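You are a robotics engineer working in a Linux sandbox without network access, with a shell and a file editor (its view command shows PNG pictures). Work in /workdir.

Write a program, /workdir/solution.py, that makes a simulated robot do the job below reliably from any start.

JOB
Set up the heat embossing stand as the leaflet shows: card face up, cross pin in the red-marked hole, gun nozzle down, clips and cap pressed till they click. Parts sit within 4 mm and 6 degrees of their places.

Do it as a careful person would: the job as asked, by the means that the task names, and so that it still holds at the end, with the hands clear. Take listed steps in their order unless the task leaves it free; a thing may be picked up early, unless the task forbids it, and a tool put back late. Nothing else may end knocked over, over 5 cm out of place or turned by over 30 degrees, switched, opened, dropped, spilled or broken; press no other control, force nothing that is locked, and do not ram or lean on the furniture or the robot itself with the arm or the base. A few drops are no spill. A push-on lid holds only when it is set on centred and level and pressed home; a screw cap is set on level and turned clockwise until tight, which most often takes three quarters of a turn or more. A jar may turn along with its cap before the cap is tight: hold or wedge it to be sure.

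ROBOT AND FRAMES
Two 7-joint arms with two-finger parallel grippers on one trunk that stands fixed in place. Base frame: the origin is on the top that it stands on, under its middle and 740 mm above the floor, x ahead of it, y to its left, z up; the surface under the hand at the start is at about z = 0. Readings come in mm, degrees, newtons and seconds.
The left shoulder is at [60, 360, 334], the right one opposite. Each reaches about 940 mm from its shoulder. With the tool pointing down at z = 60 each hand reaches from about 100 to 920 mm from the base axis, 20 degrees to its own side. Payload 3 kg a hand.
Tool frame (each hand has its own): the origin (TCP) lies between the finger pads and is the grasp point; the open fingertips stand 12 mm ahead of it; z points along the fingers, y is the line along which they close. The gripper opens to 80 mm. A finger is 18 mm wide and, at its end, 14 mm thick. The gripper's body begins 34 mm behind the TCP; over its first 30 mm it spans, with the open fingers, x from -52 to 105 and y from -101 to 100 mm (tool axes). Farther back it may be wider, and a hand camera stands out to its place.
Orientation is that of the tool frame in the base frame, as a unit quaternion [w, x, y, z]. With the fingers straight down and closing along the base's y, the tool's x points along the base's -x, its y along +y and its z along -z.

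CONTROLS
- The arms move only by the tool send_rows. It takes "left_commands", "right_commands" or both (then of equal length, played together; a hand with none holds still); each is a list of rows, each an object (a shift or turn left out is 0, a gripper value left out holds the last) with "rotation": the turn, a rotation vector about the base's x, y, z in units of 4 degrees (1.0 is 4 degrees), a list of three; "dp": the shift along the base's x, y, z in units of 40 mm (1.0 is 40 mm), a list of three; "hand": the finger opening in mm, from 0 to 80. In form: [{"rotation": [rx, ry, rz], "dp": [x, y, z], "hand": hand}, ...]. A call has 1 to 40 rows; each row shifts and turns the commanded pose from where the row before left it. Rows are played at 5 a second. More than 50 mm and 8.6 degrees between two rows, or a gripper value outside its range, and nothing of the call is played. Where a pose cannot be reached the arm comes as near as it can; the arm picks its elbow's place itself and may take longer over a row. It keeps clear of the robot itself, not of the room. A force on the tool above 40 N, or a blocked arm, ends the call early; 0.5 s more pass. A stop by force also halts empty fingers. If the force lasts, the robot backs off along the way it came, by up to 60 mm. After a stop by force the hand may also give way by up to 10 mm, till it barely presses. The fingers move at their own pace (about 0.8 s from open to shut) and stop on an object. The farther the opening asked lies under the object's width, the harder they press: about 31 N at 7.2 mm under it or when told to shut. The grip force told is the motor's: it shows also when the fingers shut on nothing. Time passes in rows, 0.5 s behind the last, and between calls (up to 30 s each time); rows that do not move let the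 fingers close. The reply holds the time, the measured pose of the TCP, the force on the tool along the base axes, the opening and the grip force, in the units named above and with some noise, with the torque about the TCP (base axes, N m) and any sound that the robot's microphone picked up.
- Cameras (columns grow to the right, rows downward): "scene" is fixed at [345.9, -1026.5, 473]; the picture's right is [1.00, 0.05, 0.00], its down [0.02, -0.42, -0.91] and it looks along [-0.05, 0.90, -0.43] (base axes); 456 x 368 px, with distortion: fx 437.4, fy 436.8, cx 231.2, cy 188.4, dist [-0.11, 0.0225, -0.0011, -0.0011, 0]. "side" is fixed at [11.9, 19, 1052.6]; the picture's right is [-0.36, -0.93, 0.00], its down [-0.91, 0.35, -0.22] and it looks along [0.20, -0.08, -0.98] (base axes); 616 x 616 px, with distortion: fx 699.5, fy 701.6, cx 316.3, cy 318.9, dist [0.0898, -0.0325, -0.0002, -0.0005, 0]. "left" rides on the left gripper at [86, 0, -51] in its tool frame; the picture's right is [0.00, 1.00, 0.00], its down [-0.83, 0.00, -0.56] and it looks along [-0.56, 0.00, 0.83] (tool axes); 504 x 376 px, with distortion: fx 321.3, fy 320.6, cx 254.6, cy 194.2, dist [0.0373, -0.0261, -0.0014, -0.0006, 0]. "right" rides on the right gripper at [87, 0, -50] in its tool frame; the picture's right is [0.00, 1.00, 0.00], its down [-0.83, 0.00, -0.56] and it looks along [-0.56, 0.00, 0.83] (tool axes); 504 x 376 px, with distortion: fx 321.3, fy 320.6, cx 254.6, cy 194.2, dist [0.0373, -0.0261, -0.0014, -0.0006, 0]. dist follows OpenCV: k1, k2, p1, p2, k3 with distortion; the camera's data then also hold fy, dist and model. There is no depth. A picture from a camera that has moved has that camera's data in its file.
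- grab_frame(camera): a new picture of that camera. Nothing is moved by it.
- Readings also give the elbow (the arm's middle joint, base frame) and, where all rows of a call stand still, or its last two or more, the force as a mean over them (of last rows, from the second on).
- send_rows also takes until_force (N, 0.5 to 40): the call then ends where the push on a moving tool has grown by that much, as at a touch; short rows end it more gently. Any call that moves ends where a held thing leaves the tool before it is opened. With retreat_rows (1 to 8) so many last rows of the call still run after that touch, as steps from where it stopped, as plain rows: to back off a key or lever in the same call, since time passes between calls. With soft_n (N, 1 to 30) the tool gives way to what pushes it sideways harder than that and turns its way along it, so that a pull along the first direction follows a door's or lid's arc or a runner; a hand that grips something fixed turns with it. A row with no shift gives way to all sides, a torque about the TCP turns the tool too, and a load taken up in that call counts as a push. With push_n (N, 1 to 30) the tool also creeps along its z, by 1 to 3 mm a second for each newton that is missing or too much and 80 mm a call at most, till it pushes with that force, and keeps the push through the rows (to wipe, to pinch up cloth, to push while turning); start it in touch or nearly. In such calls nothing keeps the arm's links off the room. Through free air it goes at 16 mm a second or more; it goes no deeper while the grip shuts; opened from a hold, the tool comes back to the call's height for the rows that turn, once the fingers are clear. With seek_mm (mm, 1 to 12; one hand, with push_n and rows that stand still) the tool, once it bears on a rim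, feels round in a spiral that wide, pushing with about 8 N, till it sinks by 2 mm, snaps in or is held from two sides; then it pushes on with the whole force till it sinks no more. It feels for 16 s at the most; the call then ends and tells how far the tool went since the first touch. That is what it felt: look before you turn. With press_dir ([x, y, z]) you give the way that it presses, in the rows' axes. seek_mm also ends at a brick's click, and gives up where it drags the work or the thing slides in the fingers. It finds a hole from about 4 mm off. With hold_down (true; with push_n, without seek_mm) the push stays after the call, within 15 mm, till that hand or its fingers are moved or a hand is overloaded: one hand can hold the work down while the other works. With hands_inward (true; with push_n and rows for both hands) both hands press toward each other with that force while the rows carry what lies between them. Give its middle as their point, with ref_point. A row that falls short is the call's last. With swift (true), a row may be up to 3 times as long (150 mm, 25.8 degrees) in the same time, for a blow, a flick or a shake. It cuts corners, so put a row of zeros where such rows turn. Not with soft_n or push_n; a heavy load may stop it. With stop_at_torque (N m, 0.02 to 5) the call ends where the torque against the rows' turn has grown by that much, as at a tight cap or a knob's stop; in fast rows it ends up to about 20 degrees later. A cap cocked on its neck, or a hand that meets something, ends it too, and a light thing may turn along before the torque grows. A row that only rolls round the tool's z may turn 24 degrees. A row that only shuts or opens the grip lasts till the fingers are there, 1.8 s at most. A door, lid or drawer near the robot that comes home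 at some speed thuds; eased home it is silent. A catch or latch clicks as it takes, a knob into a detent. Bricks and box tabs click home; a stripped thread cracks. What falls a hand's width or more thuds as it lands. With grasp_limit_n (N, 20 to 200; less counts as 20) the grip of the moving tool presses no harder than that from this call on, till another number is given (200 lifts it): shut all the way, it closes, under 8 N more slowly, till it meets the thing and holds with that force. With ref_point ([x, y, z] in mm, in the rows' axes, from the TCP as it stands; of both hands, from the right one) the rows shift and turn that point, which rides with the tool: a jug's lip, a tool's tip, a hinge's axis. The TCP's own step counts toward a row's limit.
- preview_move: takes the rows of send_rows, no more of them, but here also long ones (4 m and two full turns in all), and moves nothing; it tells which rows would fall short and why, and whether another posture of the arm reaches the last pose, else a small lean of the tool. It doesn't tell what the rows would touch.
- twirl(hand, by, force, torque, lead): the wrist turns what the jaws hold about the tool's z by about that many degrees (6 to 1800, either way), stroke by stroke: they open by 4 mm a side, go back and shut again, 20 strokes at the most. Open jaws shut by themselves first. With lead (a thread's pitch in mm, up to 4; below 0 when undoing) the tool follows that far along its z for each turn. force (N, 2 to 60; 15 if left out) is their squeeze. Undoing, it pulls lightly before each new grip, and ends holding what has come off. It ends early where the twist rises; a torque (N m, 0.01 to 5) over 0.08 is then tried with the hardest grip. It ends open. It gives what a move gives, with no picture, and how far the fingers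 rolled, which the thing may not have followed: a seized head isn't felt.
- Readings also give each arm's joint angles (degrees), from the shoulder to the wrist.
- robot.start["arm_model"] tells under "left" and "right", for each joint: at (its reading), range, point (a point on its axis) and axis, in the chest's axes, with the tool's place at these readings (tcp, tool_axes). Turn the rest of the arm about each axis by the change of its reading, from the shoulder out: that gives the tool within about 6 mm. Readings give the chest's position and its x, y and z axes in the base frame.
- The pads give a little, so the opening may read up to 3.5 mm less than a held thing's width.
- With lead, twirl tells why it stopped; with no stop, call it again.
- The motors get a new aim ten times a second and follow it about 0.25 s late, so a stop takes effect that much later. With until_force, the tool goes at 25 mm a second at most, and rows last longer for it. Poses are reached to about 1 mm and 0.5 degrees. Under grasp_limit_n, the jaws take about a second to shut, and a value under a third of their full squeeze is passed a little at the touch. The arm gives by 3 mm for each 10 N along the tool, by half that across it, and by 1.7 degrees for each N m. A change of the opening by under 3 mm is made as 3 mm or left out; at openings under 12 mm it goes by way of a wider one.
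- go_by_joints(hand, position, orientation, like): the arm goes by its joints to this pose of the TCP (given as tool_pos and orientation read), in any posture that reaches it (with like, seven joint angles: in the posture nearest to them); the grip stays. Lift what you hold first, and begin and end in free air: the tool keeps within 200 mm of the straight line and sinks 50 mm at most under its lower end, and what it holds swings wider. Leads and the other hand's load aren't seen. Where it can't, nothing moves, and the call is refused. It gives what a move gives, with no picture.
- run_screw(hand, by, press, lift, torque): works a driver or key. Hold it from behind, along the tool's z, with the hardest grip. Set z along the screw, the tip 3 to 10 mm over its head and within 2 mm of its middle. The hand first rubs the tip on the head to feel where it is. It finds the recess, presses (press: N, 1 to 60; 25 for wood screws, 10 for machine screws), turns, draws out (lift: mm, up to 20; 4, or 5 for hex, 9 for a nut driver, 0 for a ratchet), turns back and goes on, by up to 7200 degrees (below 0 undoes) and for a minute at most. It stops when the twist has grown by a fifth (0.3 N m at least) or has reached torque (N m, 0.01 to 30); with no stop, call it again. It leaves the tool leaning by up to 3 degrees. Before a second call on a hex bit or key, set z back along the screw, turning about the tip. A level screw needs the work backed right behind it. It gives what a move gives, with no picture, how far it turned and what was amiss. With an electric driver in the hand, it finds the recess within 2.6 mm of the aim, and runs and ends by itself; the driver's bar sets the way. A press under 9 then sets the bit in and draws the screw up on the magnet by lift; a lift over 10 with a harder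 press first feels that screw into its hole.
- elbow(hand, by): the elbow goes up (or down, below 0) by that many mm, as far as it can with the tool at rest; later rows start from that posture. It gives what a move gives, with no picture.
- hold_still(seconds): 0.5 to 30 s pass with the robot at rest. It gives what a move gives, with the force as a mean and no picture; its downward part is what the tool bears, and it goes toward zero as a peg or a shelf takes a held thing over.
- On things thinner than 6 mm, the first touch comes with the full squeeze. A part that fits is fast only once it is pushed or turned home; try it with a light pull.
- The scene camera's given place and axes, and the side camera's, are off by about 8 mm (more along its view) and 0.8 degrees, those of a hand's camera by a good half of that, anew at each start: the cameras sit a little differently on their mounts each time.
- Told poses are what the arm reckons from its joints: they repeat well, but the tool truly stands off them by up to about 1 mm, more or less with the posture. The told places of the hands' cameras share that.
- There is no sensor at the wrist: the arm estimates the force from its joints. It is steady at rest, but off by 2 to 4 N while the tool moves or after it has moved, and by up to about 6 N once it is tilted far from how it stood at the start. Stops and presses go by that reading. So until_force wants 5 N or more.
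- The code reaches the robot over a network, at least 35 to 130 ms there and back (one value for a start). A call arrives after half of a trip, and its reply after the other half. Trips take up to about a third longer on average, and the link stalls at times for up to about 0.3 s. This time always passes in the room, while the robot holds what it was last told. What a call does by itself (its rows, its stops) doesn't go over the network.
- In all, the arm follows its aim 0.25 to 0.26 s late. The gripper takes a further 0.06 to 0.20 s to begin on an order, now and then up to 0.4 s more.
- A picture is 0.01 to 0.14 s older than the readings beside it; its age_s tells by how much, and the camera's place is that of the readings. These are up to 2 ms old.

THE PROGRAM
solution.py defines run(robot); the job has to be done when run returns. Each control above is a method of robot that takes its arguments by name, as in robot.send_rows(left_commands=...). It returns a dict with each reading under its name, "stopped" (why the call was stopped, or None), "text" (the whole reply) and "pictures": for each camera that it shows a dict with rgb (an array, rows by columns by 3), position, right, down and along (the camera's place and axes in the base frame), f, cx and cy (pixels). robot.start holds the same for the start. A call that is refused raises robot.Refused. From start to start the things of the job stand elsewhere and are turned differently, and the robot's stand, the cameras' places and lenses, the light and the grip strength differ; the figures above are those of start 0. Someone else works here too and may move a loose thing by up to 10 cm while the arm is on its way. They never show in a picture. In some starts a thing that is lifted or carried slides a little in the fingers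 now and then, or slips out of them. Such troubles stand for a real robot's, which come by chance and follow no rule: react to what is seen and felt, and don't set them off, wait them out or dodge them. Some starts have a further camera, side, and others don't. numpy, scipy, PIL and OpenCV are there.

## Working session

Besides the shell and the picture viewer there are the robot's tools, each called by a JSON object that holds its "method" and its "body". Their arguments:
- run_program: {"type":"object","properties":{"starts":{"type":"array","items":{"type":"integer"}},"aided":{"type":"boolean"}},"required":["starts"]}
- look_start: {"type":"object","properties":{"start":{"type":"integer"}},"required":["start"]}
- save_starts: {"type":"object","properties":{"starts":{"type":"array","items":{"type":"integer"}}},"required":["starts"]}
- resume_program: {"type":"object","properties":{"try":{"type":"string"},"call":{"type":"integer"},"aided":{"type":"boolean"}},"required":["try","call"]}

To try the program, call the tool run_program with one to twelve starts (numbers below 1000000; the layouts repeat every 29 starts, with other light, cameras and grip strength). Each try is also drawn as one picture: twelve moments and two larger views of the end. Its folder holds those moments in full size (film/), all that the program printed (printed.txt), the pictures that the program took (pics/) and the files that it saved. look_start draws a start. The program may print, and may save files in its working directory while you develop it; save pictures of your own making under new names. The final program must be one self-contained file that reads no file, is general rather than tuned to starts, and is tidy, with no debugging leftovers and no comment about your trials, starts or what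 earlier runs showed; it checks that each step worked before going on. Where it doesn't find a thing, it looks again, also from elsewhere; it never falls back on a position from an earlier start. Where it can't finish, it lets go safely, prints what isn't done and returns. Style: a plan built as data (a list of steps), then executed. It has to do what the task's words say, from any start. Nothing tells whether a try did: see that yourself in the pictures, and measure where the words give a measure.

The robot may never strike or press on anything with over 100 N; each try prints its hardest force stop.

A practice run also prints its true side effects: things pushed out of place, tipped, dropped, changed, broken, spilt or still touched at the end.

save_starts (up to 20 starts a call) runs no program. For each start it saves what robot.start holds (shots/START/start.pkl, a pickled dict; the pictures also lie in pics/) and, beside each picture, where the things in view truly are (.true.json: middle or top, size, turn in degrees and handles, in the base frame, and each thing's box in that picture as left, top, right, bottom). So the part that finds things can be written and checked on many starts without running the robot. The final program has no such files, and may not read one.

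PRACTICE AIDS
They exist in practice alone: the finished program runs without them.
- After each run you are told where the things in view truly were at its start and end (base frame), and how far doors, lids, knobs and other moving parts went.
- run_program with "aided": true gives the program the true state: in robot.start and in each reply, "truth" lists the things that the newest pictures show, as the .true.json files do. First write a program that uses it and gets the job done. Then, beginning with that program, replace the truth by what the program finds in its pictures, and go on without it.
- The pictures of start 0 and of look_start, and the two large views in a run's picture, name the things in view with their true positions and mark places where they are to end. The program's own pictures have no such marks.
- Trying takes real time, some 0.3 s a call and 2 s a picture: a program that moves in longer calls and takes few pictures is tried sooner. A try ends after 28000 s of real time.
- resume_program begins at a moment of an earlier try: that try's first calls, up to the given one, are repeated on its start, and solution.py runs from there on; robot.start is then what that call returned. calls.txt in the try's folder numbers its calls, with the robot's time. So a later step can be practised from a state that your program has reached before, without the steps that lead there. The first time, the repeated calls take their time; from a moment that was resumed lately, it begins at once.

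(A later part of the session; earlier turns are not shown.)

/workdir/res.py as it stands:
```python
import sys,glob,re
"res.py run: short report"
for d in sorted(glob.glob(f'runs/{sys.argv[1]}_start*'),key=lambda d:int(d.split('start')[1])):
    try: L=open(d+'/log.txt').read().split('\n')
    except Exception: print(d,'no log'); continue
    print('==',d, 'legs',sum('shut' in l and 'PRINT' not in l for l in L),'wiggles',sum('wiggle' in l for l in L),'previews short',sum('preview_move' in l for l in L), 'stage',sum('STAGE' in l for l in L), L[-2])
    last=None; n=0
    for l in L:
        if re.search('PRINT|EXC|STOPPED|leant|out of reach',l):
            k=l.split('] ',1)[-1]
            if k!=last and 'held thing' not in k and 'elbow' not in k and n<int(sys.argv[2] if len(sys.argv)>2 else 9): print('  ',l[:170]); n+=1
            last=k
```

{"method": "run_program", "body": {"starts": [100,103,104,105,106,107,108,109,110,111,112,113], "aided": true}}

```text
start 100: the program ran to its end; ended at 533 s after 416 calls; force stops 0; side effects: none; picture: runs/047_start100/film.png
truly, at the start (base frame, mm): gold powder pot middle [290.0, 46.0, 28.0], turned 135.0 degrees; copper powder pot middle [197.0, 73.0, 19.0], turned -137.0 degrees; silver powder pot middle [201.0, 8.0, 19.0], turned -84.0 degrees; white tile middle [476.0, 271.0, 13.0], turned 88.0 degrees; powdered card middle [380.0, 305.0, 20.0], turned -90.0 degrees; square column middle [490.0, 185.0, 88.0], turned -90.0 degrees; cross pin middle [406.0, -188.0, 18.0], turned 152.0 degrees; holder arm middle [388.0, 159.0, 25.0], turned -87.0 degrees; cordless heat gun middle [496.0, -260.0, 32.0], turned -180.0 degrees; red clip middle [272.0, 342.0, 18.0], turned 83.0 degrees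; red clip middle [275.0, 397.0, 16.0], turned 11.0 degrees; column cap middle [125.0, 116.0, 8.0], turned 4.0 degrees; heat stand leaflet middle [664.0, 41.0, 133.0], turned -90.0 degrees; napkin middle [430.0, 561.0, 27.0], its own corners [[329.0, 667.0, 45.0], [367.0, 530.0, 0.0], [522.0, 466.0, 8.0], [581.0, 547.0, 15.0]], 23% lying open; stand base middle [430.0, 0.0, 31.0], turned -90.0 degrees; purple project board middle [385.0, 0.0, 16.0], turned -90.0 degrees
truly, at the end (base frame, mm): gold powder pot middle [380.0, -86.0, 42.0], turned 104.0 degrees; copper powder pot middle [431.0, -85.0, 42.0], turned 164.0 degrees; silver powder pot middle [481.0, -85.0, 42.0], turned -123.0 degrees; white tile middle [403.0, 35.0, 27.0], turned 90.0 degrees; powdered card middle [402.0, 34.0, 33.0], turned -90.0 degrees; square column middle [476.0, 35.0, 102.0], turned -90.0 degrees; cross pin middle [476.0, 32.0, 110.0], turned -180.0 degrees; holder arm middle [432.0, 36.0, 126.0], turned -90.0 degrees; cordless heat gun middle [397.0, 36.0, 175.0], turned -42.0 degrees; red clip middle [402.0, -18.0, 44.0], turned 93.0 degrees; red clip middle [402.0, 88.0, 44.0], turned 23.0 degrees; column cap middle [474.0, 36.0, 181.0], turned -16.0 degrees
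The stand is set up.

start 103: the program ran to its end; ended at 600 s after 454 calls; force stops 0; side effects: none; picture: runs/047_start103/film.png
truly, at the start (base frame, mm): gold powder pot middle [182.0, -146.0, 17.0], turned 85.0 degrees; copper powder pot middle [199.0, -206.0, 19.0], turned 113.0 degrees; silver powder pot middle [291.0, -97.0, 28.0], turned 134.0 degrees; white tile middle [558.0, 230.0, 12.0], turned -164.0 degrees; powdered card middle [380.0, 205.0, 20.0], turned -90.0 degrees; square column middle [490.0, 85.0, 88.0], turned -90.0 degrees; cross pin middle [405.0, -288.0, 18.0], turned 152.0 degrees; holder arm middle [372.0, 95.0, 25.0], turned -90.0 degrees; cordless heat gun middle [496.0, -360.0, 32.0], turned -180.0 degrees; red clip middle [163.0, 171.0, 9.0], turned 125.0 degrees; red clip middle [227.0, 275.0, 18.0], turned -75.0 degrees; column cap middle [322.0, 6.0, 17.0], turned 92.0 degrees; heat stand leaflet middle [670.0, -100.0, 133.0], turned -90.0 degrees; stand base middle [430.0, -100.0, 31.0], turned -90.0 degrees; purple project board middle [385.0, -100.0, 16.0], turned -90.0 degrees; napkin middle [431.0, 461.0, 27.0], its own corners [[329.0, 567.0, 45.0], [367.0, 430.0, 0.0], [522.0, 365.0, 8.0], [581.0, 446.0, 15.0]], 23% lying open
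truly, at the end (base frame, mm): gold powder pot middle [380.0, -186.0, 42.0], turned -163.0 degrees; copper powder pot middle [430.0, -187.0, 42.0], turned 113.0 degrees; silver powder pot middle [481.0, -186.0, 42.0], turned 114.0 degrees; white tile middle [402.0, -64.0, 27.0], turned 90.0 degrees; powdered card middle [403.0, -65.0, 33.0], turned -90.0 degrees; square column middle [476.0, -65.0, 102.0], turned -90.0 degrees; cross pin middle [476.0, -69.0, 110.0], turned -179.0 degrees; holder arm middle [432.0, -65.0, 126.0], turned -90.0 degrees; cordless heat gun middle [397.0, -65.0, 175.0], turned -72.0 degrees; red clip middle [402.0, -12.0, 44.0], turned 96.0 degrees; red clip middle [402.0, -118.0, 44.0], turned -55.0 degrees; column cap middle [474.0, -65.0, 181.0], turned 2.0 degrees
Trying again, as the hand touched something on its way to the cap.
The stand is set up.

start 104: the program ran to its end; ended at 699 s after 518 calls; force stops 0; side effects: none; picture: runs/047_start104/film.png
truly, at the start (base frame, mm): gold powder pot middle [301.0, -46.0, 28.0], turned 154.0 degrees; copper powder pot middle [305.0, 11.0, 28.0], turned 85.0 degrees; silver powder pot middle [180.0, 56.0, 17.0], turned 88.0 degrees; white tile middle [485.0, 355.0, 11.0], turned 117.0 degrees; powdered card middle [380.0, 255.0, 20.0], turned -90.0 degrees; square column middle [490.0, 135.0, 88.0], turned -90.0 degrees; cross pin middle [405.0, -238.0, 18.0], turned 152.0 degrees; holder arm middle [372.0, 145.0, 25.0], turned -90.0 degrees; cordless heat gun middle [496.0, -310.0, 32.0], turned -180.0 degrees; red clip middle [268.0, 229.0, 18.0], turned 81.0 degrees; red clip middle [222.0, 331.0, 18.0], turned -103.0 degrees; column cap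 middle [299.0, 63.0, 17.0], turned -13.0 degrees; heat stand leaflet middle [670.0, -50.0, 133.0], turned -90.0 degrees; napkin middle [431.0, 511.0, 27.0], its own corners [[329.0, 617.0, 45.0], [367.0, 480.0, 0.0], [522.0, 415.0, 8.0], [581.0, 496.0, 15.0]], 23% lying open; stand base middle [430.0, -50.0, 31.0], turned -90.0 degrees; purple project board middle [385.0, -50.0, 16.0], turned -90.0 degrees
truly, at the end (base frame, mm): gold powder pot middle [380.0, -137.0, 42.0], turned 154.0 degrees; copper powder pot middle [431.0, -135.0, 42.0], turned 21.0 degrees; silver powder pot middle [480.0, -136.0, 42.0], turned -50.0 degrees; white tile middle [402.0, -15.0, 27.0], turned 90.0 degrees; powdered card middle [404.0, -15.0, 33.0], turned -90.0 degrees; square column middle [476.0, -15.0, 102.0], turned -90.0 degrees; cross pin middle [475.0, -19.0, 110.0], turned -179.0 degrees; holder arm middle [432.0, -15.0, 126.0], turned -90.0 degrees; cordless heat gun middle [397.0, -14.0, 175.0], turned -52.0 degrees; red clip middle [402.0, -68.0, 44.0], turned 12.0 degrees; red clip middle [402.0, 38.0, 44.0], turned -108.0 degrees; column cap middle [474.0, -15.0, 181.0], turned -33.0 degrees
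Trying again, as the card has left the fingers.
Trying again, as the copper pot has left the fingers.
Trying again, as the silver pot has left the fingers.
The stand is set up.

start 105: the program ran to its end; ended at 711 s after 532 calls; force stops 0; side effects: pressed on wallx+ with the arm or base; picture: runs/047_start105/film.png
truly, at the start (base frame, mm): gold powder pot middle [282.0, -141.0, 28.0], turned 27.0 degrees; copper powder pot middle [197.0, -168.0, 19.0], turned 154.0 degrees; silver powder pot middle [272.0, -205.0, 28.0], turned 13.0 degrees; white tile middle [504.0, 280.0, 13.0], turned -22.0 degrees; powdered card middle [380.0, 205.0, 20.0], turned -90.0 degrees; square column middle [490.0, 85.0, 88.0], turned -90.0 degrees; cross pin middle [406.0, -288.0, 18.0], turned 152.0 degrees; holder arm middle [372.0, 95.0, 25.0], turned -90.0 degrees; cordless heat gun middle [496.0, -360.0, 32.0], turned -180.0 degrees; red clip middle [171.0, 237.0, 9.0], turned 16.0 degrees; red clip middle [285.0, 191.0, 18.0], turned 47.0 degrees; column cap middle [213.0, 43.0, 14.0], turned -144.0 degrees; stand base middle [430.0, -100.0, 31.0], turned -90.0 degrees; heat stand leaflet middle [669.0, -21.0, 133.0], turned -91.0 degrees; purple project board middle [385.0, -100.0, 16.0], turned -90.0 degrees; napkin middle [431.0, 461.0, 27.0], its own corners [[329.0, 567.0, 45.0], [367.0, 430.0, 0.0], [522.0, 366.0, 8.0], [581.0, 447.0, 15.0]], 23% lying open
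truly, at the end (base frame, mm): gold powder pot middle [380.0, -186.0, 42.0], turned 36.0 degrees; copper powder pot middle [431.0, -185.0, 42.0], turned -148.0 degrees; silver powder pot middle [480.0, -186.0, 42.0], turned 44.0 degrees; white tile middle [403.0, -65.0, 27.0], turned -90.0 degrees; powdered card middle [403.0, -65.0, 33.0], turned -91.0 degrees; square column middle [476.0, -65.0, 102.0], turned -90.0 degrees; cross pin middle [476.0, -70.0, 110.0], turned 179.0 degrees; holder arm middle [432.0, -65.0, 126.0], turned -90.0 degrees; cordless heat gun middle [397.0, -65.0, 175.0], turned -71.0 degrees; red clip middle [402.0, -118.0, 44.0], turned 17.0 degrees; red clip middle [402.0, -12.0, 44.0], turned 26.0 degrees; column cap middle [474.0, -65.0, 181.0], turned 81.0 degrees
Trying again, as the copper pot has left the fingers.
Trying again, as the left arm was stopped on its way.
The stand is set up.

start 106: the program ran to its end; ended at 641 s after 479 calls; force stops 0; side effects: none; picture: runs/047_start106/film.png
truly, at the start (base frame, mm): gold powder pot middle [248.0, -182.0, 28.0], turned -160.0 degrees; copper powder pot middle [134.0, -74.0, 17.0], turned -105.0 degrees; silver powder pot middle [132.0, -198.0, 17.0], turned 85.0 degrees; white tile middle [514.0, 122.0, 11.0], turned -166.0 degrees; powdered card middle [330.0, 155.0, 20.0], turned -90.0 degrees; square column middle [440.0, 35.0, 88.0], turned -90.0 degrees; cross pin middle [355.0, -338.0, 18.0], turned 152.0 degrees; holder arm middle [322.0, 45.0, 25.0], turned -90.0 degrees; cordless heat gun middle [446.0, -410.0, 32.0], turned -180.0 degrees; red clip middle [210.0, 174.0, 18.0], turned 28.0 degrees; red clip middle [210.0, 63.0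, 18.0], turned -62.0 degrees; column cap middle [208.0, -17.0, 17.0], turned 39.0 degrees; heat stand leaflet middle [615.0, -153.0, 133.0], turned -90.0 degrees; napkin middle [381.0, 411.0, 27.0], its own corners [[279.0, 517.0, 45.0], [317.0, 380.0, 0.0], [472.0, 315.0, 8.0], [531.0, 396.0, 15.0]], 23% lying open; teal ribbon reel middle [670.0, -650.0, 10.0], turned 90.0 degrees; stand base middle [380.0, -150.0, 31.0], turned -90.0 degrees
truly, at the end (base frame, mm): gold powder pot middle [331.0, -236.0, 42.0], turned -151.0 degrees; copper powder pot middle [381.0, -237.0, 42.0], turned -141.0 degrees; silver powder pot middle [430.0, -236.0, 42.0], turned 77.0 degrees; white tile middle [352.0, -115.0, 27.0], turned 90.0 degrees; powdered card middle [352.0, -115.0, 33.0], turned -90.0 degrees; square column middle [426.0, -114.0, 102.0], turned -90.0 degrees; cross pin middle [426.0, -118.0, 110.0], turned -179.0 degrees; holder arm middle [382.0, -114.0, 126.0], turned -90.0 degrees; cordless heat gun middle [347.0, -113.0, 175.0], turned -91.0 degrees; red clip middle [352.0, -168.0, 44.0], turned 37.0 degrees; red clip middle [352.0, -62.0, 44.0], turned -103.0 degrees; column cap middle [424.0, -114.0, 181.0], turned 28.0 degrees; heat stand leaflet middle [615.0, -153.0, 133.0], turned -90.0 degrees
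The stand is set up.

start 107: the program ran to its end; ended at 380 s after 285 calls; force stops 0; side effects: none; picture: runs/047_start107/film.png
truly, at the start (base frame, mm): gold powder pot middle [247.0, 1.0, 28.0], turned -119.0 degrees; copper powder pot middle [151.0, -23.0, 23.0], turned 22.0 degrees; silver powder pot middle [188.0, -87.0, 28.0], turned -44.0 degrees; white tile middle [472.0, 291.0, 13.0], turned -125.0 degrees; powdered card middle [330.0, 255.0, 20.0], turned -90.0 degrees; square column middle [440.0, 135.0, 88.0], turned -90.0 degrees; cross pin middle [355.0, -238.0, 18.0], turned 152.0 degrees; holder arm middle [322.0, 145.0, 25.0], turned -90.0 degrees; cordless heat gun middle [446.0, -310.0, 32.0], turned -180.0 degrees; red clip middle [215.0, 262.0, 18.0], turned -57.0 degrees; red clip middle [117.0, 164.0, 9.0], turned 180.0 degrees; column cap middle [102.0, 79.0, 8.0], turned 9.0 degrees; heat stand leaflet middle [615.0, -50.0, 133.0], turned -90.0 degrees; stand base middle [380.0, -50.0, 31.0], turned -90.0 degrees; purple project board middle [335.0, -50.0, 16.0], turned -90.0 degrees; napkin middle [381.0, 511.0, 27.0], its own corners [[279.0, 617.0, 45.0], [317.0, 480.0, 0.0], [472.0, 415.0, 8.0], [531.0, 496.0, 15.0]], 23% lying open
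truly, at the end (base frame, mm): gold powder pot middle [331.0, -136.0, 42.0], turned -148.0 degrees; copper powder pot middle [52.0, -46.0, 17.0], turned -75.0 degrees; silver powder pot middle [188.0, -87.0, 28.0], turned -44.0 degrees; white tile middle [352.0, -15.0, 27.0], turned -90.0 degrees; powdered card middle [353.0, -15.0, 33.0], turned -90.0 degrees; square column middle [440.0, 135.0, 88.0], turned -90.0 degrees; cross pin middle [355.0, -238.0, 18.0], turned 157.0 degrees; holder arm middle [322.0, 145.0, 25.0], turned -90.0 degrees; cordless heat gun middle [446.0, -310.0, 32.0], turned -180.0 degrees; red clip middle [352.0, -68.0, 44.0], turned -37.0 degrees; red clip middle [352.0, 38.0, 44.0], turned 150.0 degrees; column cap middle [102.0, 79.0, 8.0], turned 9.0 degrees
Trying again, as the copper pot has slid too far in the fingers.
Trying again, as no grip on the copper pot leaves the hand enough room.
Trying again, as no grip on the copper pot leaves the hand enough room.
Trying again, as no grip on the copper pot leaves the hand enough room.
Trying again, as no grip on the copper pot leaves the hand enough room.
Trying again, as no grip on the copper pot leaves the hand enough room.
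Trying again, as no grip on the copper pot leaves the hand enough room.
Trying again, as no grip on the copper pot leaves the hand enough room.
Stopping, as the copper pot could not be brought to its place.
Not done: stand the copper pot in its ring; stand the silver pot in its ring; stand the column in its socket; push the pin through the red-marked hole; lower the holder down the column onto the pin; press the cap on the column; hang the gun nozzle down in the holder's ring

start 108: the program ran to its end; ended at 540 s after 414 calls; force stops 0; side effects: none; picture: runs/047_start108/film.png
truly, at the start (base frame, mm): gold powder pot middle [178.0, 1.0, 19.0], turned -77.0 degrees; copper powder pot middle [305.0, -32.0, 28.0], turned 110.0 degrees; silver powder pot middle [289.0, -159.0, 28.0], turned 159.0 degrees; white tile middle [560.0, 245.0, 11.0], turned -117.0 degrees; powdered card middle [380.0, 205.0, 20.0], turned -90.0 degrees; square column middle [490.0, 85.0, 88.0], turned -90.0 degrees; cross pin middle [405.0, -288.0, 18.0], turned 152.0 degrees; holder arm middle [372.0, 95.0, 25.0], turned -90.0 degrees; cordless heat gun middle [496.0, -360.0, 32.0], turned -180.0 degrees; red clip middle [258.0, 203.0, 18.0], turned -123.0 degrees; red clip middle [297.0, 338.0, 9.0], turned 13.0 degrees; column cap middle [308.0, 26.0, 17.0], turned 2.0 degrees; heat stand leaflet middle [677.0, -113.0, 133.0], turned -91.0 degrees; napkin middle [431.0, 461.0, 27.0], its own corners [[329.0, 567.0, 45.0], [367.0, 430.0, 0.0], [522.0, 365.0, 8.0], [581.0, 446.0, 15.0]], 23% lying open; stand base middle [430.0, -100.0, 31.0], turned -90.0 degrees; patterned paper pad middle [665.0, 540.0, 5.0], turned -83.0 degrees
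truly, at the end (base frame, mm): gold powder pot middle [381.0, -186.0, 42.0], turned -157.0 degrees; copper powder pot middle [430.0, -186.0, 42.0], turned 80.0 degrees; silver powder pot middle [481.0, -186.0, 42.0], turned 139.0 degrees; white tile middle [403.0, -65.0, 27.0], turned -90.0 degrees; powdered card middle [402.0, -65.0, 33.0], turned -90.0 degrees; square column middle [476.0, -65.0, 102.0], turned -90.0 degrees; cross pin middle [476.0, -71.0, 110.0], turned -179.0 degrees; holder arm middle [432.0, -64.0, 126.0], turned -90.0 degrees; cordless heat gun middle [397.0, -64.0, 175.0], turned -72.0 degrees; red clip middle [402.0, -12.0, 44.0], turned -154.0 degrees; red clip middle [402.0, -118.0, 44.0], turned 42.0 degrees; column cap middle [474.0, -65.0, 181.0], turned -18.0 degrees
The stand is set up.

start 109: the program ran to its end; ended at 623 s after 460 calls; force stops 0; side effects: none; picture: runs/047_start109/film.png
truly, at the start (base frame, mm): gold powder pot middle [126.0, -38.0, 17.0], turned -90.0 degrees; copper powder pot middle [128.0, -159.0, 19.0], turned -79.0 degrees; silver powder pot middle [201.0, 53.0, 28.0], turned 169.0 degrees; white tile middle [469.0, 310.0, 13.0], turned -69.0 degrees; powdered card middle [330.0, 255.0, 20.0], turned -90.0 degrees; square column middle [440.0, 135.0, 88.0], turned -90.0 degrees; cross pin middle [356.0, -238.0, 18.0], turned 152.0 degrees; holder arm middle [321.0, 145.0, 25.0], turned -90.0 degrees; cordless heat gun middle [446.0, -310.0, 32.0], turned -180.0 degrees; red clip middle [213.0, 206.0, 18.0], turned -67.0 degrees; red clip middle [184.0, 329.0, 18.0], turned -65.0 degrees; column cap middle [204.0, 132.0, 17.0], turned 33.0 degrees; heat stand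 leaflet middle [629.0, 37.0, 133.0], turned -90.0 degrees; napkin middle [380.0, 511.0, 27.0], its own corners [[279.0, 617.0, 45.0], [317.0, 480.0, 0.0], [472.0, 416.0, 8.0], [531.0, 497.0, 15.0]], 23% lying open; stand base middle [380.0, -50.0, 31.0], turned -90.0 degrees; purple project board middle [335.0, -50.0, 16.0], turned -90.0 degrees
truly, at the end (base frame, mm): gold powder pot middle [331.0, -136.0, 42.0], turned -104.0 degrees; copper powder pot middle [380.0, -136.0, 42.0], turned -79.0 degrees; silver powder pot middle [430.0, -135.0, 42.0], turned 119.0 degrees; white tile middle [352.0, -15.0, 27.0], turned -90.0 degrees; powdered card middle [352.0, -14.0, 33.0], turned -90.0 degrees; square column middle [426.0, -15.0, 102.0], turned -90.0 degrees; cross pin middle [426.0, -19.0, 110.0], turned -1.0 degrees; holder arm middle [382.0, -14.0, 126.0], turned -90.0 degrees; cordless heat gun middle [347.0, -15.0, 175.0], turned -60.0 degrees; red clip middle [352.0, 38.0, 44.0], turned -89.0 degrees; red clip middle [352.0, -68.0, 44.0], turned -75.0 degrees; column cap middle [423.0, -15.0, 181.0], turned 3.0 degrees
The stand is set up.

start 110: the program ran to its end; ended at 605 s after 431 calls; force stops 0; side effects: none; picture: runs/047_start110/film.png
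truly, at the start (base frame, mm): gold powder pot middle [203.0, -116.0, 19.0], turned -149.0 degrees; copper powder pot middle [200.0, -39.0, 23.0], turned -71.0 degrees; silver powder pot middle [275.0, -174.0, 28.0], turned -59.0 degrees; white tile middle [373.0, 298.0, 12.0], turned -61.0 degrees; powdered card middle [380.0, 205.0, 20.0], turned -90.0 degrees; square column middle [490.0, 85.0, 88.0], turned -90.0 degrees; cross pin middle [405.0, -288.0, 18.0], turned 152.0 degrees; holder arm middle [378.0, 93.0, 25.0], turned 70.0 degrees; cordless heat gun middle [496.0, -360.0, 32.0], turned -180.0 degrees; red clip middle [171.0, 211.0, 9.0], turned 146.0 degrees; red clip middle [258.0, 298.0, 15.0], turned -9.0 degrees; column cap middle [120.0, 49.0, 8.0], turned 45.0 degrees; heat stand leaflet middle [676.0, -102.0, 133.0], turned -91.0 degrees; stand base middle [430.0, -100.0, 31.0], turned -90.0 degrees; purple project board middle [385.0, -100.0, 16.0], turned -90.0 degrees; napkin middle [431.0, 461.0, 27.0], its own corners [[329.0, 567.0, 45.0], [367.0, 430.0, 0.0], [522.0, 365.0, 8.0], [581.0, 446.0, 15.0]], 23% lying open
truly, at the end (base frame, mm): gold powder pot middle [380.0, -187.0, 42.0], turned -128.0 degrees; copper powder pot middle [430.0, -187.0, 42.0], turned -141.0 degrees; silver powder pot middle [480.0, -186.0, 42.0], turned -80.0 degrees; white tile middle [402.0, -65.0, 27.0], turned -90.0 degrees; powdered card middle [402.0, -66.0, 33.0], turned -90.0 degrees; square column middle [476.0, -65.0, 102.0], turned -90.0 degrees; cross pin middle [476.0, -69.0, 110.0], turned -1.0 degrees; holder arm middle [432.0, -65.0, 126.0], turned -90.0 degrees; cordless heat gun middle [397.0, -65.0, 175.0], turned -71.0 degrees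; red clip middle [402.0, -12.0, 44.0], turned 116.0 degrees; red clip middle [402.0, -118.0, 44.0], turned 0.0 degrees; column cap middle [474.0, -65.0, 181.0], turned -125.0 degrees
The stand is set up.

start 111: the program ran to its end; ended at 706 s after 524 calls; force stops 0; side effects: none; picture: runs/047_start111/film.png
truly, at the start (base frame, mm): gold powder pot middle [244.0, -89.0, 28.0], turned 36.0 degrees; copper powder pot middle [245.0, -199.0, 28.0], turned -155.0 degrees; silver powder pot middle [146.0, -78.0, 19.0], turned -100.0 degrees; white tile middle [407.0, 223.0, 13.0], turned 105.0 degrees; powdered card middle [330.0, 205.0, 20.0], turned -90.0 degrees; square column middle [440.0, 85.0, 88.0], turned -90.0 degrees; cross pin middle [356.0, -288.0, 18.0], turned 152.0 degrees; holder arm middle [322.0, 95.0, 25.0], turned -90.0 degrees; cordless heat gun middle [446.0, -360.0, 32.0], turned -180.0 degrees; red clip middle [117.0, 205.0, 9.0], turned -67.0 degrees; red clip middle [164.0, 280.0, 16.0], turned 170.0 degrees; column cap middle [160.0, 74.0, 13.0], turned -92.0 degrees; heat stand leaflet middle [620.0, -122.0, 133.0], turned -90.0 degrees; napkin middle [381.0, 461.0, 27.0], its own corners [[279.0, 567.0, 45.0], [317.0, 430.0, 0.0], [472.0, 366.0, 8.0], [531.0, 447.0, 15.0]], 23% lying open; stand base middle [380.0, -100.0, 31.0], turned -90.0 degrees; patterned paper pad middle [615.0, 540.0, 5.0], turned -83.0 degrees
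truly, at the end (base frame, mm): gold powder pot middle [330.0, -186.0, 42.0], turned 36.0 degrees; copper powder pot middle [381.0, -186.0, 42.0], turned -165.0 degrees; silver powder pot middle [431.0, -185.0, 42.0], turned -140.0 degrees; white tile middle [352.0, -65.0, 27.0], turned 90.0 degrees; powdered card middle [353.0, -65.0, 33.0], turned -90.0 degrees; square column middle [426.0, -65.0, 102.0], turned -90.0 degrees; cross pin middle [426.0, -69.0, 110.0], turned -180.0 degrees; holder arm middle [382.0, -65.0, 126.0], turned -90.0 degrees; cordless heat gun middle [347.0, -65.0, 175.0], turned -81.0 degrees; red clip middle [352.0, -118.0, 44.0], turned -36.0 degrees; red clip middle [352.0, -12.0, 44.0], turned -113.0 degrees; column cap middle [424.0, -65.0, 181.0], turned 177.0 degrees
The stand is set up.

start 112: the program ran to its end; ended at 612 s after 468 calls; force stops 0; side effects: none; picture: runs/047_start112/film.png
truly, at the start (base frame, mm): gold powder pot middle [184.0, -44.0, 17.0], turned 91.0 degrees; copper powder pot middle [281.0, -24.0, 28.0], turned 98.0 degrees; silver powder pot middle [262.0, -187.0, 28.0], turned 35.0 degrees; white tile middle [506.0, 273.0, 13.0], turned -131.0 degrees; powdered card middle [380.0, 205.0, 20.0], turned -90.0 degrees; square column middle [490.0, 85.0, 88.0], turned -90.0 degrees; cross pin middle [405.0, -288.0, 18.0], turned 152.0 degrees; holder arm middle [372.0, 95.0, 25.0], turned -90.0 degrees; cordless heat gun middle [496.0, -360.0, 32.0], turned -180.0 degrees; red clip middle [168.0, 200.0, 9.0], turned -139.0 degrees; red clip middle [223.0, 117.0, 18.0], turned 126.0 degrees; column cap middle [187.0, 12.0, 8.0], turned 14.0 degrees; heat stand leaflet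 middle [671.0, -115.0, 133.0], turned -92.0 degrees; napkin middle [431.0, 461.0, 27.0], its own corners [[329.0, 567.0, 45.0], [367.0, 430.0, 0.0], [522.0, 365.0, 8.0], [581.0, 446.0, 15.0]], 23% lying open; stand base middle [430.0, -100.0, 31.0], turned -90.0 degrees; purple project board middle [385.0, -100.0, 16.0], turned -90.0 degrees
truly, at the end (base frame, mm): gold powder pot middle [380.0, -186.0, 42.0], turned -103.0 degrees; copper powder pot middle [431.0, -187.0, 42.0], turned 69.0 degrees; silver powder pot middle [481.0, -186.0, 42.0], turned 15.0 degrees; white tile middle [403.0, -65.0, 27.0], turned -90.0 degrees; powdered card middle [403.0, -65.0, 33.0], turned -90.0 degrees; square column middle [476.0, -65.0, 102.0], turned -90.0 degrees; cross pin middle [476.0, -69.0, 110.0], turned -180.0 degrees; holder arm middle [432.0, -65.0, 126.0], turned -90.0 degrees; cordless heat gun middle [397.0, -65.0, 175.0], turned -72.0 degrees; red clip middle [402.0, -118.0, 44.0], turned -179.0 degrees; red clip middle [402.0, -12.0, 44.0], turned 96.0 degrees; column cap middle [474.0, -65.0, 181.0], turned 54.0 degrees
Trying again, as the gold pot is not where it was.
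The stand is set up.

start 113: the program ran to its end; ended at 644 s after 465 calls; force stops 0; side effects: none; picture: runs/047_start113/film.png
truly, at the start (base frame, mm): gold powder pot middle [224.0, 7.0, 28.0], turned 11.0 degrees; copper powder pot middle [200.0, -49.0, 28.0], turned 64.0 degrees; silver powder pot middle [126.0, -117.0, 17.0], turned -107.0 degrees; white tile middle [416.0, 331.0, 13.0], turned 118.0 degrees; powdered card middle [330.0, 255.0, 20.0], turned -90.0 degrees; square column middle [440.0, 135.0, 88.0], turned -90.0 degrees; cross pin middle [355.0, -238.0, 18.0], turned 152.0 degrees; holder arm middle [358.0, 171.0, 25.0], turned -92.0 degrees; cordless heat gun middle [446.0, -310.0, 32.0], turned -180.0 degrees; red clip middle [230.0, 270.0, 18.0], turned -90.0 degrees; red clip middle [115.0, 173.0, 9.0], turned -65.0 degrees; column cap middle [205.0, 141.0, 17.0], turned 35.0 degrees; heat stand leaflet middle [625.0, -102.0, 133.0], turned -91.0 degrees; napkin middle [381.0, 511.0, 27.0], its own corners [[279.0, 617.0, 45.0], [317.0, 480.0, 0.0], [472.0, 415.0, 8.0], [531.0, 496.0, 15.0]], 23% lying open; patterned paper pad middle [615.0, 590.0, 5.0], turned -83.0 degrees; stand base middle [380.0, -50.0, 31.0], turned -90.0 degrees
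truly, at the end (base frame, mm): gold powder pot middle [331.0, -136.0, 42.0], turned -29.0 degrees; copper powder pot middle [380.0, -137.0, 42.0], turned 34.0 degrees; silver powder pot middle [430.0, -136.0, 42.0], turned -120.0 degrees; white tile middle [353.0, -15.0, 27.0], turned 90.0 degrees; powdered card middle [352.0, -15.0, 33.0], turned -90.0 degrees; square column middle [426.0, -15.0, 102.0], turned -90.0 degrees; cross pin middle [425.0, -18.0, 110.0], turned -180.0 degrees; holder arm middle [382.0, -15.0, 126.0], turned -90.0 degrees; cordless heat gun middle [347.0, -15.0, 175.0], turned -71.0 degrees; red clip middle [352.0, -68.0, 44.0], turned -50.0 degrees; red clip middle [352.0, 38.0, 44.0], turned -96.0 degrees; column cap middle [424.0, -15.0, 181.0], turned 5.0 degrees
The stand is set up.
```

```bash
cd /workdir; python3 res.py 047 6; grep -n -B14 -A10 "STOPPED" runs/047_start105/log.txt | cut -c1-220 | head -70
```

```text
== runs/047_start100 legs 13 wiggles 1 previews short 0 stage 2 [416 533] cpu 99 MB 236 elbow [370. 414. -364.]
   [414 522] PRINT The stand is set up.
== runs/047_start103 legs 13 wiggles 1 previews short 5 stage 2 [454 600] cpu 105 MB 249 elbow [392. 376. -426.]
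   [372 484] PRINT Trying again, as the hand touched something on its way to the cap.
   [452 590] PRINT The stand is set up.
== runs/047_start104 legs 16 wiggles 2 previews short 0 stage 8 [518 699] cpu 124 MB 243 elbow [376. 441. -463.]
   [96 140] PRINT Trying again, as the card has left the fingers.
   [210 280] PRINT Trying again, as the copper pot has left the fingers.
   [266 356] PRINT Trying again, as the silver pot has left the fingers.
   [516 689] PRINT The stand is set up.
== runs/047_start105 legs 16 wiggles 2 previews short 9 stage 4 [532 711] cpu 115 MB 235 elbow [603. 384. -415.]
   [206 272] PRINT Trying again, as the copper pot has left the fingers.
   [239 315] send_rows the left forearm leant on something, up to 1068 N =
   [239 315] STOPPED stopped in row 21 (left hand): the arm was blocked (forearm on something outside); the commanded pose is now the measured one
   [244 317] send_rows the left forearm leant on something, up to 52 N =
   [244 317] STOPPED stopped in row 2 (left hand): the arm was blocked (forearm on something outside); the commanded pose is now the measured one
   [247 326] send_rows the left forearm leant on something, up to 183 N =
== runs/047_start106 legs 15 wiggles 1 previews short 0 stage 8 [479 641] cpu 114 MB 242 elbow [438. 373. -387.]
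   [477 628] PRINT The stand is set up.
== runs/047_start107 legs 6 wiggles 1 previews short 0 stage 0 [285 380] cpu 90 MB 226 elbow [371. 396. -488.]
   [223 297] PRINT Trying again, as the copper pot has slid too far in the fingers.
   [235 316] PRINT Trying again, as no grip on the copper pot leaves the hand enough room.
   [283 373] PRINT Stopping, as the copper pot could not be brought to its place.
   [283 373] PRINT Not done: stand the copper pot in its ring; stand the silver pot in its ring; stand the column in its socket; push the pin through the red-marked hole; lo
== runs/047_start108 legs 13 wiggles 2 previews short 0 stage 2 [414 540] cpu 99 MB 234 elbow [386. 371. -418.]
   [412 530] PRINT The stand is set up.
== runs/047_start109 legs 14 wiggles 4 previews short 0 stage 6 [460 623] cpu 109 MB 235 elbow [371. 528. -445.]
   [458 608] PRINT The stand is set up.
== runs/047_start110 legs 13 wiggles 2 previews short 0 stage 2 [431 605] cpu 103 MB 240 elbow [374. 389. -397.]
   [429 596] PRINT The stand is set up.
== runs/047_start111 legs 14 wiggles 1 previews short 47 stage 12 [524 706] cpu 187 MB 238 elbow [385. 386. -441.]
   [522 694] PRINT The stand is set up.
== runs/047_start112 legs 14 wiggles 1 previews short 0 stage 4 [468 612] cpu 104 MB 236 elbow [374. 374. -420.]
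   [173 223] PRINT Trying again, as the gold pot is not where it was.
   [466 602] PRINT The stand is set up.
== runs/047_start113 legs 14 wiggles 2 previews short 0 stage 4 [465 644] cpu 105 MB 237 elbow [393. 385. -482.]
   [463 631] PRINT The stand is set up.
63-[166 224] leg gold pot left [282. -141. 40.] tilt 0 cam 70 -> [381. -185. 53.] tilt 0 cam 80 0.9s
64-[174 234] refine gold pot e[0.3 0.4 -0.2] lean 0.0/0 0.73 13
65-[174 234] leg gold pot left [282. -141. 40.] tilt 0 cam 70 -> [381. -185. 53.] tilt 0 cam 80 0.8s
66-[180 242] shut 33.9 [44. 32. 20. 126. -24. 26. -27.] [466. 0. 24. -44.]
67-[184 245] load gold pot e[0.3 0.5 0.2] lean 0.2/0 0.58
68-[184 245] track base e[0.5 0.7 -0.7] lean 0.0/0 yaw 0.1/-90 0.82 |
69-[185 249] settle [-0.2 -0. 0.3] [41. 38. 19. 108. -19. 37. -28.] [547. 0. 36. -40.]
70-[186 251] short 0.3
71-[190 256] track base e[0.4 0.7 -0.7] lean 0.0/0 yaw 0.2/-90 0.79 |
72-[190 256] confirm ok gold pot e[0.9 0.3 0.1] lean 0.7/0 0.61
73-[190 256] leg copper pot left [197. -168. 31.] tilt 0 cam 60 -> [431. -185. 54.] tilt 0 cam 50 0.6s
74-[196 260] refine copper pot e[0.4 0.2 -0.2] lean 0.0/0 0.68 13
75-[196 260] leg copper pot left [197. -168. 31.] tilt 0 cam 60 -> [431. -185. 54.] tilt 0 cam 50 0.6s
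76-[202 268] shut 34.2 [51. 34. 22. 125. -29. 26. -24.] [466. 0. 23. -45.]
77:[204 269] STOPPED stopped in row 4 (left hand): the held thing left the tool; the commanded pose is now the measured one
78-[206 272] PRINT Trying again, as the copper pot has left the fingers.
79-[217 287] elbow left [198. 234. 602.] -> [181. 227. 607.] [32. 21. 38. 108. -20. 53. -131.] tool moved 0.2
80-[219 288] track base e[0.6 1.1 -0.6] lean 0.0/0 yaw -0.1/-90 0.66 |
81-[219 288] find copper pot e[0.9 0.9 0.9] lean 88.0/88
82-[219 288] leg copper pot left [152. -140. 18.] tilt 22 cam 149 -> [495. 235. 40.] tilt 66 cam -90 STAGE 1.2s
83-[221 288] preview_move left hand would fall short = row 18, 19, 20, 21 (row 18: joint 6 at its end (1 is at the shoulder); short by 27.0 mm and 8.0 degrees; another posture of the arm reaches the last p
84-[222 288] preview_move left hand would fall short = row 19, 20 (row 19: joint 2, 7 at its end (1 is at the shoulder); short by 20.0 mm and 8.0 degrees; another posture of the arm reaches the last pose)
85-[227 301] refine copper pot e[0.8 0.7 -0.2] lean 88.0/88 0.79 4
86-[227 301] leg copper pot left [152. -140. 17.] tilt 22 cam 149 -> [495. 235. 40.] tilt 66 cam -90 STAGE 1.3s
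87-[229 301] preview_move left hand would fall short = row 11, 12, 13, 14 (row 11: joint 6 at its end (1 is at the shoulder); short by 27.0 mm and 8.0 degrees; another posture of the arm reaches the last p
88-[230 301] preview_move left hand would fall short = row 12 (row 12: joint 6 at its end (1 is at the shoulder); short by 12.0 mm and 4.0 degrees; another posture of the arm reaches the last pose)
89-[235 309] shut 33.3 [91. 31. -15. 132. -72. 9. 120.] [400. 31. 4. 75.]
90-[236 309] preview_move left hand would fall short = row 8, 9, 10, 11, 12 (row 8: joint 6 at its end (1 is at the shoulder); short by 17.0 mm and 5.0 degrees; another posture of the arm reaches the last
91-[237 309] preview_move left hand would fall short = row 9, 10 (row 9: joint 6 at its end (1 is at the shoulder); short by 4.0 mm and 1.0 degrees; another posture of the arm reaches the last pose)
92-[239 315] WIDE send_rows [246. 600. 459.] [388. 137. 99.] [-65. 58. 54. 160. -60. -7. 96.]
93-[239 315] send_rows the left forearm leant on something, up to 1068 N =
94:[239 315] STOPPED stopped in row 21 (left hand): the arm was blocked (forearm on something outside); the commanded pose is now the measured one
95-[240 315] preview_move left hand would fall short = row 5, 6, 7, 8, 9 (row 5: joint 6 at its end (1 is at the shoulder); short by 16.0 mm and 4.0 degrees; another posture of the arm reaches the last pos
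96-[241 315] preview_move left hand would fall short = row 6, 7, 16 (row 6: joint 6 at its end (1 is at the shoulder); short by 17.0 mm and 6.0 degrees; another posture of the arm reaches the last pose)
97-[242 315] preview_move left hand would fall short = row 17 (row 17: the arm would meet the robot's body; short by 16.0 mm and 2.0 degrees; another posture of the arm reaches the last pose)
98-[244 317] WIDE send_rows [242. 603. 455.] [387. 136. 100.] [-66. 59. 54. 160. -60. -6. 95.]
99-[244 317] send_rows the left forearm leant on something, up to 52 N =
100:[244 317] STOPPED stopped in row 2 (left hand): the arm was blocked (forearm on something outside); the commanded pose is now the measured one
101-[245 323] WIDE send_rows [282. 580. 427.] [387. 135. 44.] [-55. 62. 43. 155. -59. -13. 90.]
102-[245 323] feel touch [0. -0.6 43.9] F [-0.9, 0.7, -0.7] gap 33.3
103-[246 324] WIDE send_rows [281. 581. 427.] [387. 136. 44.] [-55. 62. 43. 155. -59. -13. 90.]
104-[247 326] WIDE send_rows [274. 586. 434.] [385. 136. 56.] [-57. 61. 45. 156. -59. -11. 90.]
105-[247 326] send_rows the left forearm leant on something, up to 183 N =
106:[247 326] STOPPED stopped in row 4 (left hand): the arm was blocked (forearm on something outside); the commanded pose is now the measured one
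107-[247 326] PRINT Trying again, as the left arm was stopped on its way.
108-[249 332] WIDE send_rows [236. 481. 581.] [393. 136. 205.] [-57. 41. 100. 141. -54. 78. -11.]
109-[250 333] elbow left [236. 481. 581.] -> [125. 364. 654.] [-89. 10. 128. 144. -27. 59. -31.] tool moved 0.4
110-[254 338] WIDE send_rows [90. 457. 644.] [559. 360. 470.] [-114. 22. 125. 110. -18. 83. 15.]
111-[255 339] WIDE elbow [86. 439. 650.] [559. 360. 469.] [-121. 19. 130. 111. -15. 82. 12.]
112-[255 339] elbow left [90. 457. 644.] -> [86. 439. 650.] [-121. 19. 130. 111. -15. 82. 12.] tool moved 0.2
113-[256 344] joints left [-121. 19. 130. 111. -15. 82. 12.] -> [-1. -11. 1. 111. 0. 80. 0.] 4.6 s [560. 360. 470.]
114-[261 350] track base e[0.9 1. -0.7] lean 0.0/0 yaw 0.1/-90 0.56 |
115-[261 350] confirm NO copper pot e[-12. -4.9 6. ] lean 32.8/0 0.15
116-[273 365] track base e[1.6 0.4 -1.2] lean 0.0/0 yaw 0.1/-90 0.59 |
```

```bash
cd /workdir; grep -n "copper" runs/047_start107/log.txt | cut -c1-200 | head -12;  grep -n -B22 -A16 "slid too far" runs/047_start107/log.txt | cut -c1-200
```

```text
10:[54 57] find copper pot e[-5.2 -0.7 -2.3] lean 0.0/19
73:[202 269] leg copper pot left [146. -24. 33.] tilt 12 cam 120 -> [380. -137. 54.] tilt 12 cam 50 0.5s
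74:[208 274] refine copper pot e[-4.9 -0.2 -0.6] lean 0.0/18 0.40 13
75:[208 274] leg copper pot left [146. -24. 35.] tilt 12 cam 120 -> [380. -137. 54.] tilt 12 cam 50 0.5s
77:[219 288] load copper pot e[-5.4 -3.8 3. ] lean 35.0/8 0.49
80:[223 297] PRINT Trying again, as the copper pot has slid too far in the fingers.
82:[235 316] find copper pot e[-1.6 -1.5 -0.2] lean 88.0/88
83:[235 316] PRINT Trying again, as no grip on the copper pot leaves the hand enough room.
85:[243 328] confirm ok copper pot e[-1.8 -1.1 -0. ] lean 87.7/88 0.81
86:[243 328] PRINT Trying again, as no grip on the copper pot leaves the hand enough room.
88:[251 337] confirm ok copper pot e[-1.7 -0.8 0.1] lean 87.4/88 0.81
89:[251 337] PRINT Trying again, as no grip on the copper pot leaves the hand enough room.
58-[164 224] short 2.8
59-[169 229] send_rows heard = snap 0.4 23.4
60-[174 235] track base e[-0.3 -0.3 -1.7] lean 0.0/0 yaw 0.2/-90 0.58 |
61-[174 235] confirm ok second clip e[-0.2 -0.6 -1.3] lean 0.3/0 0.84
62-[174 235] leg gold pot left [246. 0. 40.] tilt 12 cam 90 -> [330. -136. 53.] tilt 12 cam 60 1.0s
63-[182 245] refine gold pot e[-1. -0.7 -0.2] lean 0.0/0 0.82 13
64-[182 245] leg gold pot left [246. 0. 40.] tilt 12 cam 90 -> [330. -136. 53.] tilt 12 cam 60 0.9s
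65-[188 253] shut 33.9 [35. 21. 25. 146. -31. 30. -3.] [364. 7. 27. -21.]
66-[191 256] elbow left [229. 188. 554.] -> [210. 178. 560.] [44. 32. 20. 117. -30. 43. -34.] tool moved 0.5
67-[193 258] load gold pot e[-0.7 -0.6 -0.4] lean 0.1/0 0.75
68-[193 258] track base e[-0.5 -0.7 -0.7] lean 0.0/0 yaw 0.0/-90 0.83 |
69-[197 262] settle [0.2 0.5 -0.1] [44. 32. 20. 117. -31. 43. -34.] [504. 11. 40. -50.]
70-[198 264] short 0.1
71-[202 269] track base e[-0.6 -0.7 -0.9] lean 0.0/0 yaw 0.1/-90 0.80 |
72-[202 269] confirm ok gold pot e[-1.1 -1.2 0. ] lean 0.3/0 0.85
73-[202 269] leg copper pot left [146. -24. 33.] tilt 12 cam 120 -> [380. -137. 54.] tilt 12 cam 50 0.5s
74-[208 274] refine copper pot e[-4.9 -0.2 -0.6] lean 0.0/18 0.40 13
75-[208 274] leg copper pot left [146. -24. 35.] tilt 12 cam 120 -> [380. -137. 54.] tilt 12 cam 50 0.5s
76-[215 283] shut 33.2 [53. 20. 21. 148. -9. 26. 21.] [358. 4. 27. 13.]
77-[219 288] load copper pot e[-5.4 -3.8 3. ] lean 35.0/8 0.49
78-[219 288] track base e[-0.6 -0.9 -1. ] lean 0.0/0 yaw 0.0/-90 0.81 |
79-[221 294] STOPPED stopped in row 14 (left hand): the held thing left the tool; the commanded pose is now the measured one
80:[223 297] PRINT Trying again, as the copper pot has slid too far in the fingers.
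81-[235 316] track base e[-0.2 -0.2 -0.8] lean 0.0/0 yaw 0.2/-90 0.65 |
82-[235 316] find copper pot e[-1.6 -1.5 -0.2] lean 88.0/88
83-[235 316] PRINT Trying again, as no grip on the copper pot leaves the hand enough room.
84-[243 328] track base e[-0.2 -0.2 -1.1] lean 0.0/0 yaw 0.2/-90 0.00 |
85-[243 328] confirm ok copper pot e[-1.8 -1.1 -0. ] lean 87.7/88 0.81
86-[243 328] PRINT Trying again, as no grip on the copper pot leaves the hand enough room.
87-[251 337] track base e[-0.2 -0.2 -1.1] lean 0.0/0 yaw 0.2/-90 0.00 |
88-[251 337] confirm ok copper pot e[-1.7 -0.8 0.1] lean 87.4/88 0.81
89-[251 337] PRINT Trying again, as no grip on the copper pot leaves the hand enough room.
90-[259 346] track base e[-0.2 -0.2 -1.1] lean 0.0/0 yaw 0.2/-90 0.00 |
91-[259 346] confirm ok copper pot e[-1.8 -0.9 0.2] lean 87.7/88 0.82
92-[259 346] PRINT Trying again, as no grip on the copper pot leaves the hand enough room.
93-[267 355] track base e[-0.2 -0.2 -1.1] lean 0.0/0 yaw 0.2/-90 0.00 |
94-[267 355] confirm ok copper pot e[-1.7 -0.9 0.4] lean 87.8/88 0.82
95-[267 355] PRINT Trying again, as no grip on the copper pot leaves the hand enough room.
96-[275 364] track base e[-0.2 -0.2 -1.1] lean 0.0/0 yaw 0.2/-90 0.00 |
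```

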